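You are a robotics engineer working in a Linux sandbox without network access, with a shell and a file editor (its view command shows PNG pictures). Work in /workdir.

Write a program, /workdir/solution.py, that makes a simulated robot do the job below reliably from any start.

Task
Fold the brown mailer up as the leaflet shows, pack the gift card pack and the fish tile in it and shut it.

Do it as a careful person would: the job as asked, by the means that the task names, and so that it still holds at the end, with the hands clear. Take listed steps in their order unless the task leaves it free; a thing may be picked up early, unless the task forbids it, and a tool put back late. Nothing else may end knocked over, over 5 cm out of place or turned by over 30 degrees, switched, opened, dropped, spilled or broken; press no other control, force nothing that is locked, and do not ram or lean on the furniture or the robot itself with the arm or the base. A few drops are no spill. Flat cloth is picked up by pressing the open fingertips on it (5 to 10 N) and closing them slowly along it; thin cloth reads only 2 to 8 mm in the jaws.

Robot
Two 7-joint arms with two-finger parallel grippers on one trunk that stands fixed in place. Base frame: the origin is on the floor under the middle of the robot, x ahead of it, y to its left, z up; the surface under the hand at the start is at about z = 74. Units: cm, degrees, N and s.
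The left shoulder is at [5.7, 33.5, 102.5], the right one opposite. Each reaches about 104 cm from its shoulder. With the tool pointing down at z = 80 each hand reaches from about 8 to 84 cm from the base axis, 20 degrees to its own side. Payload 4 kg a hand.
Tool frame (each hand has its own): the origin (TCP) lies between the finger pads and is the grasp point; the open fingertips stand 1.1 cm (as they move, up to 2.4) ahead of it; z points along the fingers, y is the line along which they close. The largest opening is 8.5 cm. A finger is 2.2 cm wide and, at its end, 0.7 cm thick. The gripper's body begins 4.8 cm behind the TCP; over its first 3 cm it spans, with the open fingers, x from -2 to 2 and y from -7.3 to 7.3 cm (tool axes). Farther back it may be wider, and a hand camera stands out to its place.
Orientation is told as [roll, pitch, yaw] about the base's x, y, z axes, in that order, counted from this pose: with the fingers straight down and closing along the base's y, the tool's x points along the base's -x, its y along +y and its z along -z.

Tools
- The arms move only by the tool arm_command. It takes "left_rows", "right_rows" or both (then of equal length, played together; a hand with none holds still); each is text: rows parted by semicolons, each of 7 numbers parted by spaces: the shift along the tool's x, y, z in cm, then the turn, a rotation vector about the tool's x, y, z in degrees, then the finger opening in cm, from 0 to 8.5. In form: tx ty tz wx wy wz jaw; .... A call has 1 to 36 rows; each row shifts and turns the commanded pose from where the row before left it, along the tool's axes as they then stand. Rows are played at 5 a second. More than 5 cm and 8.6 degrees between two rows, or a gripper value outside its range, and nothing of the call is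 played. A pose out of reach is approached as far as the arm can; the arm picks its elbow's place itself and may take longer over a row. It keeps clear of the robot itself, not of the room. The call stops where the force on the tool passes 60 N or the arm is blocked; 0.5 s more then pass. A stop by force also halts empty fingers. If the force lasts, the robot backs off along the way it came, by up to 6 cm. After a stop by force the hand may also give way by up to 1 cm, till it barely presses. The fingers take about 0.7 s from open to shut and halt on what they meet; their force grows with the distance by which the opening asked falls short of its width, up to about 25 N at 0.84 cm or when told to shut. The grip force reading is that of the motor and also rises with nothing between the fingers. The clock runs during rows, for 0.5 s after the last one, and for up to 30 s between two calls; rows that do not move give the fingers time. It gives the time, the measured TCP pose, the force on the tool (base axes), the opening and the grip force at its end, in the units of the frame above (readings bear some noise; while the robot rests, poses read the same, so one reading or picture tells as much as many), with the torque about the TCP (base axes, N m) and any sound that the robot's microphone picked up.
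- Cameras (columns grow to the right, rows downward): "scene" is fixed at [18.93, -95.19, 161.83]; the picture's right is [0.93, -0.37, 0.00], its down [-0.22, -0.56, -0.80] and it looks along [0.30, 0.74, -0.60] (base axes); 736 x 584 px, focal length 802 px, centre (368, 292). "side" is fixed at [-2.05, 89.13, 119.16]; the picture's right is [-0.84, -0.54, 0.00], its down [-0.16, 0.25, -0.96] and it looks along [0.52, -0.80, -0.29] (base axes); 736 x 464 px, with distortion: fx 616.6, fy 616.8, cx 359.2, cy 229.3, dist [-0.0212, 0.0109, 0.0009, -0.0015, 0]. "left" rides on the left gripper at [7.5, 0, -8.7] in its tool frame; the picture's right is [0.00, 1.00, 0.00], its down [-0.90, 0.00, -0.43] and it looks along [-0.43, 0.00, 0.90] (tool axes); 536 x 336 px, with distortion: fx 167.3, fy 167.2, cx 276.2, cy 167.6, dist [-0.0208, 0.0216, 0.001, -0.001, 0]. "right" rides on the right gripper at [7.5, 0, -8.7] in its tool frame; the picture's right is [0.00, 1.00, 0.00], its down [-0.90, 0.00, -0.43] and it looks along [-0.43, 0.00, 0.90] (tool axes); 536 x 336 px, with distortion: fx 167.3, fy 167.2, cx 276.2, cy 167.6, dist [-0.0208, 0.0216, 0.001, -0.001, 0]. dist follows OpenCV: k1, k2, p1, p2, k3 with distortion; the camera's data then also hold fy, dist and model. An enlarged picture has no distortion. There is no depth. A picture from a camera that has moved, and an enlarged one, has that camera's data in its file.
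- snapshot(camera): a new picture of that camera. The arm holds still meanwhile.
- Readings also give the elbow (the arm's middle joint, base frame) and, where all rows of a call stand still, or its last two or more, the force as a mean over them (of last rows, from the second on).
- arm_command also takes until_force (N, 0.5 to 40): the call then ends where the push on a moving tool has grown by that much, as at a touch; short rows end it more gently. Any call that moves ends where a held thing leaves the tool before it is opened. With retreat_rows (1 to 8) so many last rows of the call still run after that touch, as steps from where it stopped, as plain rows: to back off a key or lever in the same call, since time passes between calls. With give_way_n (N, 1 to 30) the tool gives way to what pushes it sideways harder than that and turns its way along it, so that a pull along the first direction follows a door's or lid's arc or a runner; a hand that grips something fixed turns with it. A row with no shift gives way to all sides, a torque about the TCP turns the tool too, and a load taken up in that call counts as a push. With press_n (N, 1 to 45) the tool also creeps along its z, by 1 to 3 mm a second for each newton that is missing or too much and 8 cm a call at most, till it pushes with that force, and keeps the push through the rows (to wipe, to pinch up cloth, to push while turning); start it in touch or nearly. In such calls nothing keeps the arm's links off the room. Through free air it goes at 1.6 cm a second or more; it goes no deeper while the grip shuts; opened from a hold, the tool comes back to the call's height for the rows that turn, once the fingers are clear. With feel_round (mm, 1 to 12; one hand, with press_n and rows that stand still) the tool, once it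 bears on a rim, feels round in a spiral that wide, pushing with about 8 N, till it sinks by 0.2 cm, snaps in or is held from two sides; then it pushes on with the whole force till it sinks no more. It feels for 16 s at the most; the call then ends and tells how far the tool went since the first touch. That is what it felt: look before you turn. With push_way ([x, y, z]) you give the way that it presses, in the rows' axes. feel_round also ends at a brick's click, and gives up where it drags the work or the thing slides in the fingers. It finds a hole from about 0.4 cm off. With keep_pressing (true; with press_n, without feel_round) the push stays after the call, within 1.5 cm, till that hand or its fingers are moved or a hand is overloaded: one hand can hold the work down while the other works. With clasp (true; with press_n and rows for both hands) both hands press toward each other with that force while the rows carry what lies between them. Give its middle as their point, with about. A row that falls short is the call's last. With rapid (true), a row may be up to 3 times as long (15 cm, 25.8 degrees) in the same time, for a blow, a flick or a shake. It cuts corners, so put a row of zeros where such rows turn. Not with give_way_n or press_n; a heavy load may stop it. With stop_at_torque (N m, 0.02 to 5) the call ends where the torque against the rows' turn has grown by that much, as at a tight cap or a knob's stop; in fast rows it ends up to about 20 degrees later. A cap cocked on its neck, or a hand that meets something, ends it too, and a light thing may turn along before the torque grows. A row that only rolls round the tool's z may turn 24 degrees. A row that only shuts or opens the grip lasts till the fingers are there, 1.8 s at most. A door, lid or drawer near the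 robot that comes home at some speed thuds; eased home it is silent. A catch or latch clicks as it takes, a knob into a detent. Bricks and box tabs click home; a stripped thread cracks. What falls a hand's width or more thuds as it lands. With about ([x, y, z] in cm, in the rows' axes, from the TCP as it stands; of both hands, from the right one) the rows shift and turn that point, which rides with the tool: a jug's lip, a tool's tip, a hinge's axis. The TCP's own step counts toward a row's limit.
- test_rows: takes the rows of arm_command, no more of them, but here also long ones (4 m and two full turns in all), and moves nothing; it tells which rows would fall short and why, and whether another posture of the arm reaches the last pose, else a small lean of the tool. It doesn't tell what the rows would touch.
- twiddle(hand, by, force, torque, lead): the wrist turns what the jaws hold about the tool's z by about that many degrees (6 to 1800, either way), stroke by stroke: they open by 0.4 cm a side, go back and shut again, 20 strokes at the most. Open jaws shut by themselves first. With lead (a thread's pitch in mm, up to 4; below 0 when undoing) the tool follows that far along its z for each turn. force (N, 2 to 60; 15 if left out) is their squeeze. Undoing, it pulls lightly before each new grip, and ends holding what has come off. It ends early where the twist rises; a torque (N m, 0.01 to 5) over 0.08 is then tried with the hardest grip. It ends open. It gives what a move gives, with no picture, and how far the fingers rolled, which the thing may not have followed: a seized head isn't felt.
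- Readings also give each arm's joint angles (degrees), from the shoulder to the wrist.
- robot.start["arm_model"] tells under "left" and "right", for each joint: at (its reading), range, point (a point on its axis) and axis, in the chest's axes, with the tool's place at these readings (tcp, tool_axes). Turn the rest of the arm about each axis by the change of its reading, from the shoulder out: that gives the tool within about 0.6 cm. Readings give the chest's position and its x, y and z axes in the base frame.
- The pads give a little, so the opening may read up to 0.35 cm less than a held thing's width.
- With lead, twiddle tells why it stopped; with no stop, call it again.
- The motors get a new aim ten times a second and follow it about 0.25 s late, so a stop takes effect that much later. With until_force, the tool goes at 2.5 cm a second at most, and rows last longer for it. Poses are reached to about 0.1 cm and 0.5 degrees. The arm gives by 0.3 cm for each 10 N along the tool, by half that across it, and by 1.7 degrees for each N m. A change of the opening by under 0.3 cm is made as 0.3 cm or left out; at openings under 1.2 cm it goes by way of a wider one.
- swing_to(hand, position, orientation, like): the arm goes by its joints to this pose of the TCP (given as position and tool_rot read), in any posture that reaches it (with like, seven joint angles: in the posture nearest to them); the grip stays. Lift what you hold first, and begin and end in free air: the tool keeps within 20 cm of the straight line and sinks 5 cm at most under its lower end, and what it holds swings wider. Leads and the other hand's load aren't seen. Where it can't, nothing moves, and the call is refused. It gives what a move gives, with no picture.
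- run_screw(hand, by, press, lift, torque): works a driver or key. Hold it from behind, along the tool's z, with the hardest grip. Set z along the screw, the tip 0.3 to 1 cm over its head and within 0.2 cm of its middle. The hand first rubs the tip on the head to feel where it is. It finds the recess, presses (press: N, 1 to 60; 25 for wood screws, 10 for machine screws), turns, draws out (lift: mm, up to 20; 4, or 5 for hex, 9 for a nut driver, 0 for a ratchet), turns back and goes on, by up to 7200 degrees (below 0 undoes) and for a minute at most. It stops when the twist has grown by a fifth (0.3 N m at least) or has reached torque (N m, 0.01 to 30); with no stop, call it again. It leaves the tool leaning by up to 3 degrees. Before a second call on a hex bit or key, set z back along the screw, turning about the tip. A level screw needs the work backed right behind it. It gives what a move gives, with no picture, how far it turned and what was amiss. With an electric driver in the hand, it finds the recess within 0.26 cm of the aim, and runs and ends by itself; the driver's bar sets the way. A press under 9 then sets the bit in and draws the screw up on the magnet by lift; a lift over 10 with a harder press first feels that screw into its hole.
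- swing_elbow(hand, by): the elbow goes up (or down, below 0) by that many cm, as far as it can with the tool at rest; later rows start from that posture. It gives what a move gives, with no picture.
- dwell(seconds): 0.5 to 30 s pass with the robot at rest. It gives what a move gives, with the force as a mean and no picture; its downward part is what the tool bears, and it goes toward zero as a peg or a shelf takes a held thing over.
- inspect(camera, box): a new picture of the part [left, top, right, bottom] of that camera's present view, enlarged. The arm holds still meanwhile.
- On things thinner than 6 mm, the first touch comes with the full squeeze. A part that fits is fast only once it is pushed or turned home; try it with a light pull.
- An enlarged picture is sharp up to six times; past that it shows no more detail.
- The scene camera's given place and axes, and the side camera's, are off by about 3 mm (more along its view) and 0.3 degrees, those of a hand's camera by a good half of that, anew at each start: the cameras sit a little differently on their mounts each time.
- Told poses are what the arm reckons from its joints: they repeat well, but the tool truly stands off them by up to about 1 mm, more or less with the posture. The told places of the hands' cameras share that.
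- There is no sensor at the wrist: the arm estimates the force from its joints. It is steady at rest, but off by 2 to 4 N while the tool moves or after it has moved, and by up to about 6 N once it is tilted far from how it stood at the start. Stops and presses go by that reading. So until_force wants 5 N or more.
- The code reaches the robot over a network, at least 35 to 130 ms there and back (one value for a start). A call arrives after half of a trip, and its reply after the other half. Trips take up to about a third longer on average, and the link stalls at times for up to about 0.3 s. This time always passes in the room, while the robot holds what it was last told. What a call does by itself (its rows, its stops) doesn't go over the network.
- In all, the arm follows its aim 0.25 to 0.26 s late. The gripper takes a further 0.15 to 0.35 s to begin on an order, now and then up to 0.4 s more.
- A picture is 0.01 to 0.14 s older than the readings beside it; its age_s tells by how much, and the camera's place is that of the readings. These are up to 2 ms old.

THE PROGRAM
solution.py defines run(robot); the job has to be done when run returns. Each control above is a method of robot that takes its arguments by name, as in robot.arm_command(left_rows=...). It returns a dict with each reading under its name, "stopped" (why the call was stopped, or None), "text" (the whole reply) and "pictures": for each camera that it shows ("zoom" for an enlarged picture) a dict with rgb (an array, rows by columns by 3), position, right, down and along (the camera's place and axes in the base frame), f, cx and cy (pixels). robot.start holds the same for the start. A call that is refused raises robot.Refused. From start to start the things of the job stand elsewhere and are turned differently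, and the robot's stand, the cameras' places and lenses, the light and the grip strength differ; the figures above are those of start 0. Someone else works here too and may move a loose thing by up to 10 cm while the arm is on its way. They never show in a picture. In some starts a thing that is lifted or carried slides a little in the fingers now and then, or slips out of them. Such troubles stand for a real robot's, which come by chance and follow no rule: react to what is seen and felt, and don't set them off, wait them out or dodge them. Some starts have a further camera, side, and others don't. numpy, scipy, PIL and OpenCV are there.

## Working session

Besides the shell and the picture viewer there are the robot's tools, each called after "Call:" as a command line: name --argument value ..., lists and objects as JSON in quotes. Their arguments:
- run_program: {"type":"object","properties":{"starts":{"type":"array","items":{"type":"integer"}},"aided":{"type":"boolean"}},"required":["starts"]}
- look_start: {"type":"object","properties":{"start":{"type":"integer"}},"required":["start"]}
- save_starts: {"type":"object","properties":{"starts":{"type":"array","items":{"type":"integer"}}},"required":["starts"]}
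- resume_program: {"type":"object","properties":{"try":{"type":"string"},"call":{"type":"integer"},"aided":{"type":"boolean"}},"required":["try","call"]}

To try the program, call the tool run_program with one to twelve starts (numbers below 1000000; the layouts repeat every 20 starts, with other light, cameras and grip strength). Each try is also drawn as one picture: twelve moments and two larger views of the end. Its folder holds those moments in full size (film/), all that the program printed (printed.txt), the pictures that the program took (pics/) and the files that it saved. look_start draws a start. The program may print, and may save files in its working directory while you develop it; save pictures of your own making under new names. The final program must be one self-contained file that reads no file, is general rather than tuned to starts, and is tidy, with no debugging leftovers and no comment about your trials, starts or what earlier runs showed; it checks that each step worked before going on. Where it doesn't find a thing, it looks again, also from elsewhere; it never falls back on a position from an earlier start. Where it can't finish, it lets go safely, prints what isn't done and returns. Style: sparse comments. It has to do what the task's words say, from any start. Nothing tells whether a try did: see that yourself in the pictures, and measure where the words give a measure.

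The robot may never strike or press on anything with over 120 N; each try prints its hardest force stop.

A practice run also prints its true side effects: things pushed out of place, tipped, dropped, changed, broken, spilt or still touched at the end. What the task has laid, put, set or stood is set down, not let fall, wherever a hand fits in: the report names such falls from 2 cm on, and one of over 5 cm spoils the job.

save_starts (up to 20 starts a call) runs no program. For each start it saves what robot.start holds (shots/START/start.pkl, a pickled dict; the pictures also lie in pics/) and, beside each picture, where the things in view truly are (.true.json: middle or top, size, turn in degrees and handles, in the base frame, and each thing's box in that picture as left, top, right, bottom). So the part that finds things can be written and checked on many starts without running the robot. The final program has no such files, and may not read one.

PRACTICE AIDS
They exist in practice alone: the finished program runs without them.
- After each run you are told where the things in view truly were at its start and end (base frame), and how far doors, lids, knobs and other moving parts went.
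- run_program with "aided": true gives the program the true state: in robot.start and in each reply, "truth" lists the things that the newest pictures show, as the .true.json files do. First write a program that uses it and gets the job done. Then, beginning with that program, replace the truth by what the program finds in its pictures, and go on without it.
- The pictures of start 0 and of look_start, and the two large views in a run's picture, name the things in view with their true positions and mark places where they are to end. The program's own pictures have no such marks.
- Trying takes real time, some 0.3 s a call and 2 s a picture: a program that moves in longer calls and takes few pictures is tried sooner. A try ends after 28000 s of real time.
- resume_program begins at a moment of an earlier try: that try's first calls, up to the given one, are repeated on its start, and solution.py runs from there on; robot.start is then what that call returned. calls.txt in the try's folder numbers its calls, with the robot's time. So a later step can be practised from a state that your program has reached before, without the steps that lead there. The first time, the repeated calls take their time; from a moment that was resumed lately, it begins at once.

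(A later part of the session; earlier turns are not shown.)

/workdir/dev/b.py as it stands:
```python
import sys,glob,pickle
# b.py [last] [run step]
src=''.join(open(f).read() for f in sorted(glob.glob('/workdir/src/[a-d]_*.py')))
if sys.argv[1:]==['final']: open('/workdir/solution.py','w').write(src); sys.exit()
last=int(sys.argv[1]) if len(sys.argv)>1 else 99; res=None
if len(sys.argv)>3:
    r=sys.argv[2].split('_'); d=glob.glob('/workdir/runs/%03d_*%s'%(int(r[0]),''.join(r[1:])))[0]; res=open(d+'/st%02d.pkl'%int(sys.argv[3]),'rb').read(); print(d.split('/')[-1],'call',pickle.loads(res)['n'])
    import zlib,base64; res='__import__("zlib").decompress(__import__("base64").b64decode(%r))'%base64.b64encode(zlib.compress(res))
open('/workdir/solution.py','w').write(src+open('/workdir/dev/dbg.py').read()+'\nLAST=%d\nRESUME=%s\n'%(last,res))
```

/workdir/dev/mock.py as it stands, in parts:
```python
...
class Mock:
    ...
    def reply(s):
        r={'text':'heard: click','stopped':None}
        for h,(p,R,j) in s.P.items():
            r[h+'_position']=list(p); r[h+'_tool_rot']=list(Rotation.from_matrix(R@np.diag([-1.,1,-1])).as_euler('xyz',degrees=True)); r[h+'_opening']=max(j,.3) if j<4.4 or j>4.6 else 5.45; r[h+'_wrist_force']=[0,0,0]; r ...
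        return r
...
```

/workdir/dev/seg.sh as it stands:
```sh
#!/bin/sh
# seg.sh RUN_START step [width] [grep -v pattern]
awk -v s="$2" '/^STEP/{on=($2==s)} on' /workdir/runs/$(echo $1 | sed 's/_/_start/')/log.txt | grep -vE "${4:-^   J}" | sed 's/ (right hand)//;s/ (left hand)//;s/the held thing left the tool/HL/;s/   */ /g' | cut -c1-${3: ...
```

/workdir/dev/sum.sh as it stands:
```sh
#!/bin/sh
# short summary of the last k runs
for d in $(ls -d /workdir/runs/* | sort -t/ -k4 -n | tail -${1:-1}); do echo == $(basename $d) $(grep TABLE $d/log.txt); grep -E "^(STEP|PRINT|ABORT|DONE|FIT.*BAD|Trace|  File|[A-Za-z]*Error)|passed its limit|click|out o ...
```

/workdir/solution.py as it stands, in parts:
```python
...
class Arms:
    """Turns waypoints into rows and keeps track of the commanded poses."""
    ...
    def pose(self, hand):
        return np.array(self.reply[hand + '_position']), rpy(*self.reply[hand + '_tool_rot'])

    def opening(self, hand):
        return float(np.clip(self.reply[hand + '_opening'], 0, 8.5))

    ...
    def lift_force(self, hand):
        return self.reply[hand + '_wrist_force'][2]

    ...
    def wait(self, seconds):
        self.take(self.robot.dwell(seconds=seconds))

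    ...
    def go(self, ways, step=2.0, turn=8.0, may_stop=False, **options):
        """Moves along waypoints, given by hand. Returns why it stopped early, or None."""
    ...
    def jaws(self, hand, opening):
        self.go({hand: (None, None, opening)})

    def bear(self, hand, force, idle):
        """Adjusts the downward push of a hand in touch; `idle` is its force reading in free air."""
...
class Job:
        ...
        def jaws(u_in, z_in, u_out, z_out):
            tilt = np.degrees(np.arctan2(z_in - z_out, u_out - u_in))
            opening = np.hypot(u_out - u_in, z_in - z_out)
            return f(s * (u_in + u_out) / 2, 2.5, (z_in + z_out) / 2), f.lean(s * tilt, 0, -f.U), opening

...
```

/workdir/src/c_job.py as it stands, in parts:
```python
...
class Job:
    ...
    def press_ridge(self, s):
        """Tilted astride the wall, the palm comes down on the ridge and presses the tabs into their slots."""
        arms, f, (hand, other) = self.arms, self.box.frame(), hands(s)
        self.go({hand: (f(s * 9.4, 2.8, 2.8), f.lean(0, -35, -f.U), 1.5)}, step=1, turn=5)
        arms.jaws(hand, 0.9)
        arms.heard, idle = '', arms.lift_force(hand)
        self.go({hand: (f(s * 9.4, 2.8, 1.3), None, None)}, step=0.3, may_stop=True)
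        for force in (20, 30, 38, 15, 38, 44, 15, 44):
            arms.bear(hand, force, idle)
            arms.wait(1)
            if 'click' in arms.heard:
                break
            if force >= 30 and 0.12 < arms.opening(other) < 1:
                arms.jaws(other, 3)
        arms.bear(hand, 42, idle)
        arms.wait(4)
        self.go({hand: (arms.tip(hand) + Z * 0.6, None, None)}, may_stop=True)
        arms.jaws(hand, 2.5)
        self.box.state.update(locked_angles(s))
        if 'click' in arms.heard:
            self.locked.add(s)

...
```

```bash
cd /workdir && cp /tmp/final_v1.py solution.py; sh dev/sum.sh 1; sh dev/seg.sh 084_209 5 170 | grep -E "press_ridge|bear|FIT|roll_side" | cut -c1-140 | tail -42
```

```text
== 084_start209 TABLE z 73.94 edge 25.5 foot 75.0
S 0@9 1@49 2@73 3@109 4@137 5@154 c196:34N 6@213
#160 bear:253 l(43.7 4.0 74.43)F(-3 6 33) | 43.4 -0.1 -90.6
#170 bear:253 l(43.7 4.0 74.43)F(-3 6 30) | 43.4 -0.1 -90.6
#177 bear:253 l(45.7 9.5 75.83)F(-1 -0 12)o0.33 | 43.8 0.0 -90.0
#179 roll_side:1134 r(45.8 -20.4 80.19)F(2 -2 -1)o6.01 | 43.9 0.1 -90.0 oR=48
#180 roll_side:1135 r(45.8 -11.5 80.98)F(1 -3 -1)o6.01 | 43.8 0.2 -90.3 feR=89 beR=89 oR=85 iR=26
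#181 roll_side:1136 r(45.8 -8.5 79.95)F(1 -4 1)o6.01 | 43.7 0.3 -90.9 oR=90 rR=11 iR=51
#182 roll_side:1137 r(45.9 -9.1 76.47)F(2 4 2)o1.72 | 43.8 0.0 -90.3 rR=40 iR=126
#183 roll_side:1138 r(45.9 -9.2 76.58)F(1 1 0)o1.60 STOP 3: HL | 43.8 0.0 -90.3 tilt1 rR=45 iR=124
#184 roll_side:1138 r(46.0 -9.3 76.60)F(1 3 0)o1.60 | 43.8 -0.1 -90.0
#185 press_ridge:1143 r(46.4 -9.4 76.83)F(2 1 3)o1.56 | 44.1 -0.3 -88.3 beL=88
#186 press_ridge:1144 r(46.2 -9.5 76.71)F(1 -3 1)o0.96 | 44.1 -0.1 -89.1 rR=55
#187 press_ridge:1146 r(46.4 -9.5 75.68)F(0 -4 10)o1.08 | 44.1 -0.1 -88.8 rR=57 iR=121
#188 bear:253 r(46.4 -9.5 75.38)F(0 -4 14)o1.04 | 44.1 -0.1 -88.8
#189 bear:253 r(46.4 -9.5 75.30)F(-1 -5 18)o1.04 | 44.1 -0.1 -88.8 rR=61 iR=117
#190 press_ridge:1149 | 44.1 -0.1 -88.8
#191 bear:253 r(46.4 -9.5 75.23)F(-1 -5 27)o1.04 | 44.1 -0.1 -88.5 rR=66 iR=112
#192 press_ridge:1149 | 44.1 -0.1 -88.8 rR=69 iR=110
#193 press_ridge:1153 l(45.8 9.4 76.04)F(1 -0 0)o3.00 | 44.1 -0.1 -88.8 beL=81
#194 bear:253 r(46.4 -9.4 75.21)F(-1 -0 4)o1.00 STOP 2: HL | 44.0 0.0 -88.2 iR=112
#195 bear:253 r(46.4 -9.4 75.17)F(-4 -4 19)o1.00 | 44.0 0.0 -88.2 rR=71 iR=109
#196 bear:253 r(46.4 -9.4 75.03)F(-7 -6 34)o1.04 ['heard: click, click'] | 44.0 0.0 -88.2 rR=80 iR=100
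#197 bear:253 r(46.4 -9.4 75.00)F(-1 -1 4)o1.04 STOP 1: HL | 44.1 0.1 -88.2 back=87 rR=85 iR=96
#198 bear:253 r(46.4 -9.3 74.98)F(-3 -3 20)o1.04 | 44.1 0.1 -88.2
#199 press_ridge:1149 | 44.1 0.1 -88.2
#200 bear:253 r(46.4 -9.3 74.92)F(-0 -2 5)o1.04 STOP 2: HL | 44.1 0.1 -88.2 rR=90 iR=91
#201 bear:253 r(46.5 -9.3 74.92)F(-3 -4 21)o1.04 | 44.1 0.1 -88.3
#202 bear:253 r(46.4 -9.3 74.90)F(-0 -2 5)o1.04 STOP 2: HL | 44.1 0.1 -88.3
#203 bear:253 r(46.5 -9.3 74.87)F(-4 -5 24)o1.04 | 44.1 0.2 -88.3
#204 bear:253 r(46.4 -9.3 74.84)F(-2 -0 5)o1.04 STOP 2: HL | 44.1 0.1 -88.3 iR=89
#205 press_ridge:1155 | 44.1 0.2 -88.3
#206 press_ridge:1156 r(46.5 -9.2 75.34)F(1 -0 -0)o1.04 | 44.2 0.2 -88.2 tilt1
#207 press_ridge:1157 r(46.5 -9.2 75.40)F(1 -0 -0)o2.52 | 44.2 0.2 -88.5
FIT@213 mailer ok m 0.07 (44.4 0.3 -87.7) err 0.20 0.13 0.3 lid=-26/-24 tuck=23/23
```

```bash
cd /workdir && awk 'NR>1{d=$2-p; if($4=="dwell"&&d>3.9&&d<4.5)print "dwell4 at",$1} {p=$2}' runs/083_start209/calls.txt; head -2 runs/083_start209/calls.txt; awk '$1>=196&&$1<=232{printf "%s:%.1f%s ",$1,$2-p,substr($4,1,1)} {p=$2}' runs/083_start209/calls.txt
```

```text
1 2.3 s arm_command
2 2.5 s inspect
196:4.4a 197:2.7d 198:2.1a 199:3.6a 200:0.9a 201:1.2a 202:0.9a 203:3.8a 204:3.7d 205:3.6a 206:5.2a 207:1.3a 208:1.5a 209:0.8a 210:0.9a 211:2.3a 212:2.8a 213:1.9a 214:5.0a 215:1.3a 216:1.9a 217:2.1a 218:1.8a 219:2.3a 220:1.1a 221:1.6d 222:1.1a 223:1.6d 224:1.5a 225:1.0a 226:1.7d 227:1.0a 228:0.9a 229:1.7d 230:1.0a 231:0.9a 232:1.6d 
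```

```bash
cd /workdir && awk '$1>=232&&$1<=256{printf "%s:%.1f%s ",$1,$2-p,substr($4,1,1)} {p=$2}' runs/083_start209/calls.txt
```

```text
232:1.6d 233:0.9a 234:1.6d 235:4.6d 236:1.1a 237:1.2a 238:3.7a 239:0.9a 240:3.0a 241:1.5a 242:0.1i 243:0.2i 244:3.0a 245:0.1i 246:0.2i 247:1.5a 248:1.6a 249:1.0a 250:0.9a 251:1.5a 252:1.4a 253:2.4a 254:4.5a 255:2.7d 256:2.0a 
```

```bash
cd /workdir && cat > dev/exp_tail.py <<'E'

def run(robot):
    arms = Arms(robot)
    def show(tag):
        r = robot.inspect(camera='left', box=[0, 0, 536, 336]); T = {t['name']: t for t in r.get('truth', [])}
        r2 = robot.snapshot(camera='scene'); T.update({t['name']: t for t in r2.get('truth', [])})
        m = T.get('brown mailer')
        print(tag, np.round(arms.tip('right'), 2), np.round(arms.reply['right_wrist_force']), arms.opening('right'), m and (m['centre'], m['yaw']),
              [round(T['brown mailer right ' + k]['now'], 1) for k in ('wall top', 'inner wall') if 'brown mailer right ' + k in T], arms.heard)
    arms.aim['right'] = (*arms.pose('right'), 0.9)
    show('start')
    EXP(arms, show)
E
cat src/[a-c]_*.py dev/exp_tail.py > solution.py; cat >> solution.py <<'E'
def EXP(arms, show):
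    tip = arms.tip('right')
    arms.go({'right': (tip + Z * 0.6, None, None)}, may_stop=True); show('up')
    idle = arms.lift_force('right')
    arms.go({'right': (tip, None, None)}, step=0.3, may_stop=True)
    arms.bear('right', 42, idle); arms.wait(2); show('again')
    arms.go({'right': (arms.tip('right') + Z * 0.6, None, None)}, may_stop=True); show('up')
    arms.jaws('right', 1.6)
    arms.go({'right': (tip, None, None)}, step=0.3, may_stop=True)
    arms.bear('right', 42, idle); arms.wait(2); show('open')
    arms.go({'right': (arms.tip('right') + Z * 0.6, None, None)}, may_stop=True); show('up')
E
```

```text
(no output)
```

Call:
resume_program --try "083_start209" --call 235 --aided true

```text
start 209: the program ran to its end; ended at 486 s after 30 calls; force stops 2, the hardest at 66 N; side effects: mailer left back ear is still touched; picture: runs/085_start209/film.png
truly, at the start (base frame, cm): brown mailer middle [42.8, 16.9, 74.1], turned -94.0 degrees; gift card pack middle [66.1, -18.3, 74.8], turned 42.0 degrees; brown mailer inside top [43.2, 16.9, 74.3], turned -94.0 degrees; fish tile middle [57.7, 33.7, 74.8], turned -36.0 degrees; brown mailer left back ear middle [52.7, 28.5, 74.1], turned to 0.0 degrees (shut 90.0, open 0.0); brown mailer left inner wall middle [44.2, 36.5, 74.1], turned to 0.0 degrees (shut 90.0, open 0.0); brown mailer left wall top middle [44.0, 33.2, 74.1], turned to 0.0 degrees (shut 90.0, open 0.0); brown mailer left outer wall middle [43.7, 29.8, 74.1], turned to 0.0 degrees (shut 90.0, open 0.0); brown mailer left lid wing middle [61.9, 26.5, 74.1], turned to 0.0 degrees (shut 90.0, open 0.0); brown mailer left front ear middle [34.7, 29.8, 74.1], turned to -0.0 degrees (shut 90.0, open 0.0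); brown mailer right inner wall middle [41.4, -2.6, 74.1], turned to 0.0 degrees (shut 90.0, open 0.0); brown mailer back wall middle [52.0, 16.3, 74.1], turned to -0.0 degrees (shut 90.0, open 0.0); brown mailer right wall top middle [41.7, 0.7, 74.1], turned to 0.0 degrees (shut 90.0, open 0.0); brown mailer right outer wall middle [41.9, 4.1, 74.1], turned to 0.0 degrees (shut 90.0, open 0.0); brown mailer right back ear middle [51.0, 4.1, 74.1], turned to 0.0 degrees (shut 90.0, open 0.0); brown mailer lid middle [61.0, 15.6, 74.1], turned to -0.0 degrees (shut 90.0, open 0.0)
truly, at the end (base frame, cm): brown mailer middle [44.0, 0.3, 74.1], turned -90.0 degrees; gift card pack middle [67.9, -25.2, 74.8], turned 60.0 degrees; brown mailer inside top [44.4, 0.3, 74.3], turned -90.0 degrees; fish tile middle [60.7, 39.3, 74.8], turned -57.0 degrees; brown mailer right inner wall middle [43.9, -8.8, 77.2], turned to 86.9 degrees (shut 90.0, open 0.0); brown mailer right outer wall middle [43.9, -9.6, 77.2], turned to 89.5 degrees (shut 90.0, open 0.0); brown mailer right back ear middle [47.5, -9.2, 77.2], turned to 89.5 degrees (shut 90.0, open 0.0); brown mailer right wall top middle [43.9, -9.2, 80.2], turned to 92.4 degrees (shut 90.0, open 0.0); brown mailer left back ear middle [47.5, 10.3, 77.2], turned to 79.9 degrees (shut 90.0, open 0.0); brown mailer left front ear middle [40.4, 9.9, 77.2], turned to 88.2 degrees (shut 90.0, open 0.0); brown mailer right front ear middle [40.4, -9.2, 77.2], turned to 89.5 degrees (shut 90.0, open 0.0); brown mailer left outer wall middle [44.0, 13.2, 74.2], turned to 0.2 degrees (shut 90.0, open 0.0); brown mailer left wall top middle [44.0, 16.6, 74.2], turned to 0.3 degrees (shut 90.0, open 0.0); brown mailer back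 wall middle [50.2, 0.3, 77.2], turned to 87.9 degrees (shut 90.0, open 0.0); brown mailer left inner wall middle [44.0, 19.9, 74.2], turned to 0.2 degrees (shut 90.0, open 0.0); brown mailer left lid wing middle [52.9, 11.2, 85.8], turned to 0.3 degrees (shut 90.0, open 0.0)
truly, parts that move: brown mailer left back ear turns from 90 (shut) to 0 (open) degrees: 0 at the start, -28.7 to 139.4 on the way, 79.9 at the end; brown mailer left inner wall turns from 90 (shut) to 0 (open) degrees: 0 at the start, 0 to 0.3 on the way, 0.2 at the end; brown mailer left wall top turns from 90 (shut) to 0 (open) degrees: 0 at the start, 0 to 0.4 on the way, 0.3 at the end; brown mailer left outer wall turns from 90 (shut) to 0 (open) degrees: 0 at the start, 0 to 0.6 on the way, 0.2 at the end; brown mailer left lid wing turns from 90 (shut) to 0 (open) degrees: 0 at the start, 0 to 0.4 on the way, 0.3 at the end; brown mailer left front ear turns from 90 (shut) to 0 (open) degrees: -0 at the start, -19 to 152 on the way, 88.2 at the end; brown mailer right inner wall turns from 90 (shut) to 0 (open) degrees: 0 at the start, 0 to 129.3 on the way, 86.9 at the end; brown mailer back wall turns from 90 (shut) to 0 (open) degrees: -0 at the start, -0.1 to 147.2 on the way, 87.9 at the end
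start [46.16 -9.41 75.16] [-4. -5. 40.] 0.96 ([43.7, 0.1, 74.2], -90.0) [84.6, 95.9] 
up [46.17 -9.39 75.15] [-2. -4. 32.] 0.96 ([43.7, 0.1, 74.2], -90.0) [84.9, 95.6] 
again [46.26 -9.34 75.03] [ -9. -10.  56.] 0.96 ([43.8, 0.2, 74.2], -90.0) [93.6, 86.8] 
up [46.32 -9.26 75.52] [ 2. -1. -1.] 0.96 ([43.9, 0.2, 74.7], -90.0) [93.9, 86.6] 
open [46.27 -9.   74.96] [-3. -5. 20.] 1.64 ([43.9, 0.3, 74.1], -90.0) [92.5, 86.8] 
up [46.3  -9.01 75.36] [ 1. -1.  0.] 1.64 ([44.0, 0.3, 74.1], -90.0) [92.4, 86.9]
```

```bash
cd /workdir && cp /tmp/final_v1.py solution.py
```

```text
(no output)
```

```bash
cd /workdir && cat runs/0[5-8][0-9]_*/printed.txt | grep -vE "^(start|up|again|open|DROP|The mailer is folded)" | sed -E 's/[0-9]+(\.[0-9]+)?/N/g' | cut -c1-100 | sort | uniq -c | sort -rn | head -14; python3 - <<'E'
import re,glob,numpy as np
# jumps of the mailer or an item between two calls during which no hand was low
for f in sorted(glob.glob('/workdir/runs/0[5-8][0-9]_*/log.txt')):
    last=None; it={}; out=[]
    for l in open(f):
        if not l.startswith('#'): continue
        head,tail=l.rsplit('|',1); fn=l.split()[1].split(':')[0]
        zs=[float(z) for z in re.findall(r'[lr]\(\S+ \S+ (\S+?)\)',head)]
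        m=re.match(r' (-?[\d.]+) (-?[\d.]+) (-?[\d.]+)',tail)
        if m:
            p=np.array(m.groups(),float)
            if last is not None and np.hypot(*(p-last)[:2])>3 and fn not in('shove','fold_front','by_front_wall'): out.append('box%s %s %.0f'%(l.split()[0],fn,np.hypot(*(p-last)[:2])))
            last=p
        for n,x,y in re.findall(r'(gift|fish)\((-?[\d.]+), (-?[\d.]+)',tail):
            q=np.array([x,y],float)
            if n in it and np.hypot(*(q-it[n]))>2.5 and fn not in('pack','park','set_down','carry'): out.append('%s%s %s %.0f'%(n,l.split()[0],fn,np.hypot(*(q-it[n]))))
            it[n]=q
    if out: print(f.split('/')[-2],out[:3])
E
```

```text
     12 moving the mailer: a pose is out of reach
      6 packing the gift card pack: dropped
      6 laying the blank out: a pose is out of reach
      5 the left ears: a pose is out of reach
      5 packing the gift card pack: the gift card pack is not in the fingers
      4 the back wall: a pose is out of reach
      4 Traceback (most recent call last):
      4   File "solution.py", line N, in run
      4 
      3 the left side: the fingers missed the card
      3 setting the gift card pack aside: the gift card pack does not lie still
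      3 moving the mailer: the fingers missed the card
      2 the left wing: a pose is out of reach
      2 setting the gift card pack aside: the gift card pack is not in the fingersTraceback (most recent call last):
  File "<stdin>", line 7, in <module>
ValueError: not enough values to unpack (expected 2, got 1)
```

```bash
cd /workdir && cat > dev/jumps.py <<'E'
import re,glob,numpy as np,sys
for f in sorted(glob.glob('/workdir/runs/0[5-9][0-9]_*/log.txt')):
    last=None; it={}; out=[]
    for l in open(f):
        if not l.startswith('#') or '|' not in l: continue
        head,tail=l.rsplit('|',1); fn=l.split()[1].split(':')[0]
        m=re.match(r' (-?[\d.]+) (-?[\d.]+) (-?[\d.]+)',tail)
        if m:
            p=np.array(m.groups(),float)
            if last is not None and np.hypot(*(p-last)[:2])>3.5 and fn not in('shove','fold_front','by_front_wall'): out.append('box%s %s %.0f'%(l.split()[0],fn[:8],np.hypot(*(p-last)[:2])))
            last=p
        for n,x,y in re.findall(r'(gift|fish)\((-?[\d.]+), (-?[\d.]+)',tail):
            q=np.array([x,y],float)
            if n in it and np.hypot(*(q-it[n]))>2.5 and fn not in('pack','park','set_down','carry'): out.append('%s%s %s %.0f'%(n,l.split()[0],fn[:8],np.hypot(*(q-it[n]))))
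            it[n]=q
    if out: print(f.split('/')[-2].replace('start',''),*out[:2],end=' ; ')
E
python3 dev/jumps.py
```

```text
068_114 gift#429 by_front 3 fish#429 by_front 3 ; 068_115 box#337 pack 6 ; 072_100 gift#403 lower_li 3 ; 072_118 box#99 withdraw 4 ; 073_106 gift#15 take_up 8 fish#401 by_front 3 ; 073_108 box#84 withdraw 7 ; 077_117 box#313 withdraw 4 box#317 withdraw 7 ; 080_117 gift#342 by_front 8 gift#388 by_front 4 ; 
```

```bash
cd /workdir && sed -i 's/        arms.bear(hand, 42, idle)/        arms.bear(hand, max(42, force + 6), idle)/' src/c_job.py && python3 dev/b.py final && diff /tmp/final_v1.py solution.py; cp solution.py /tmp/final_v2.py; grep -nE '#' solution.py | cut -c1-140; grep -cE 'open\(|pickle|truth|import os' solution.py
```

```text
1154c1154
<         arms.bear(hand, 42, idle)
---
>         arms.bear(hand, max(42, force + 6), idle)
16:POSTURE = [-15, 20, -50, 80, 17, 85, 143]  # joint angles of an arm that has room to turn either way
17:BULGES = np.array([(10, 0, -11), (0, 7.3, -8), (0, -7.3, -8), (-9, 0, -17)])  # where a hand stands out, in tool axes
224:            # A stop slackens both arms, so a hand that holds the work down has to press again.
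396:        # Blur spreads the bright card's hue over the table, so their border is drawn at half brightness.
604:    # Seeing
726:    # Where the mailer lies for each part of the work
750:    # The two things to be packed
905:        # A thing that has slipped may lie face down, and then it shows plain white.
909:    # Folding
1281:    # The course of the job
0
```

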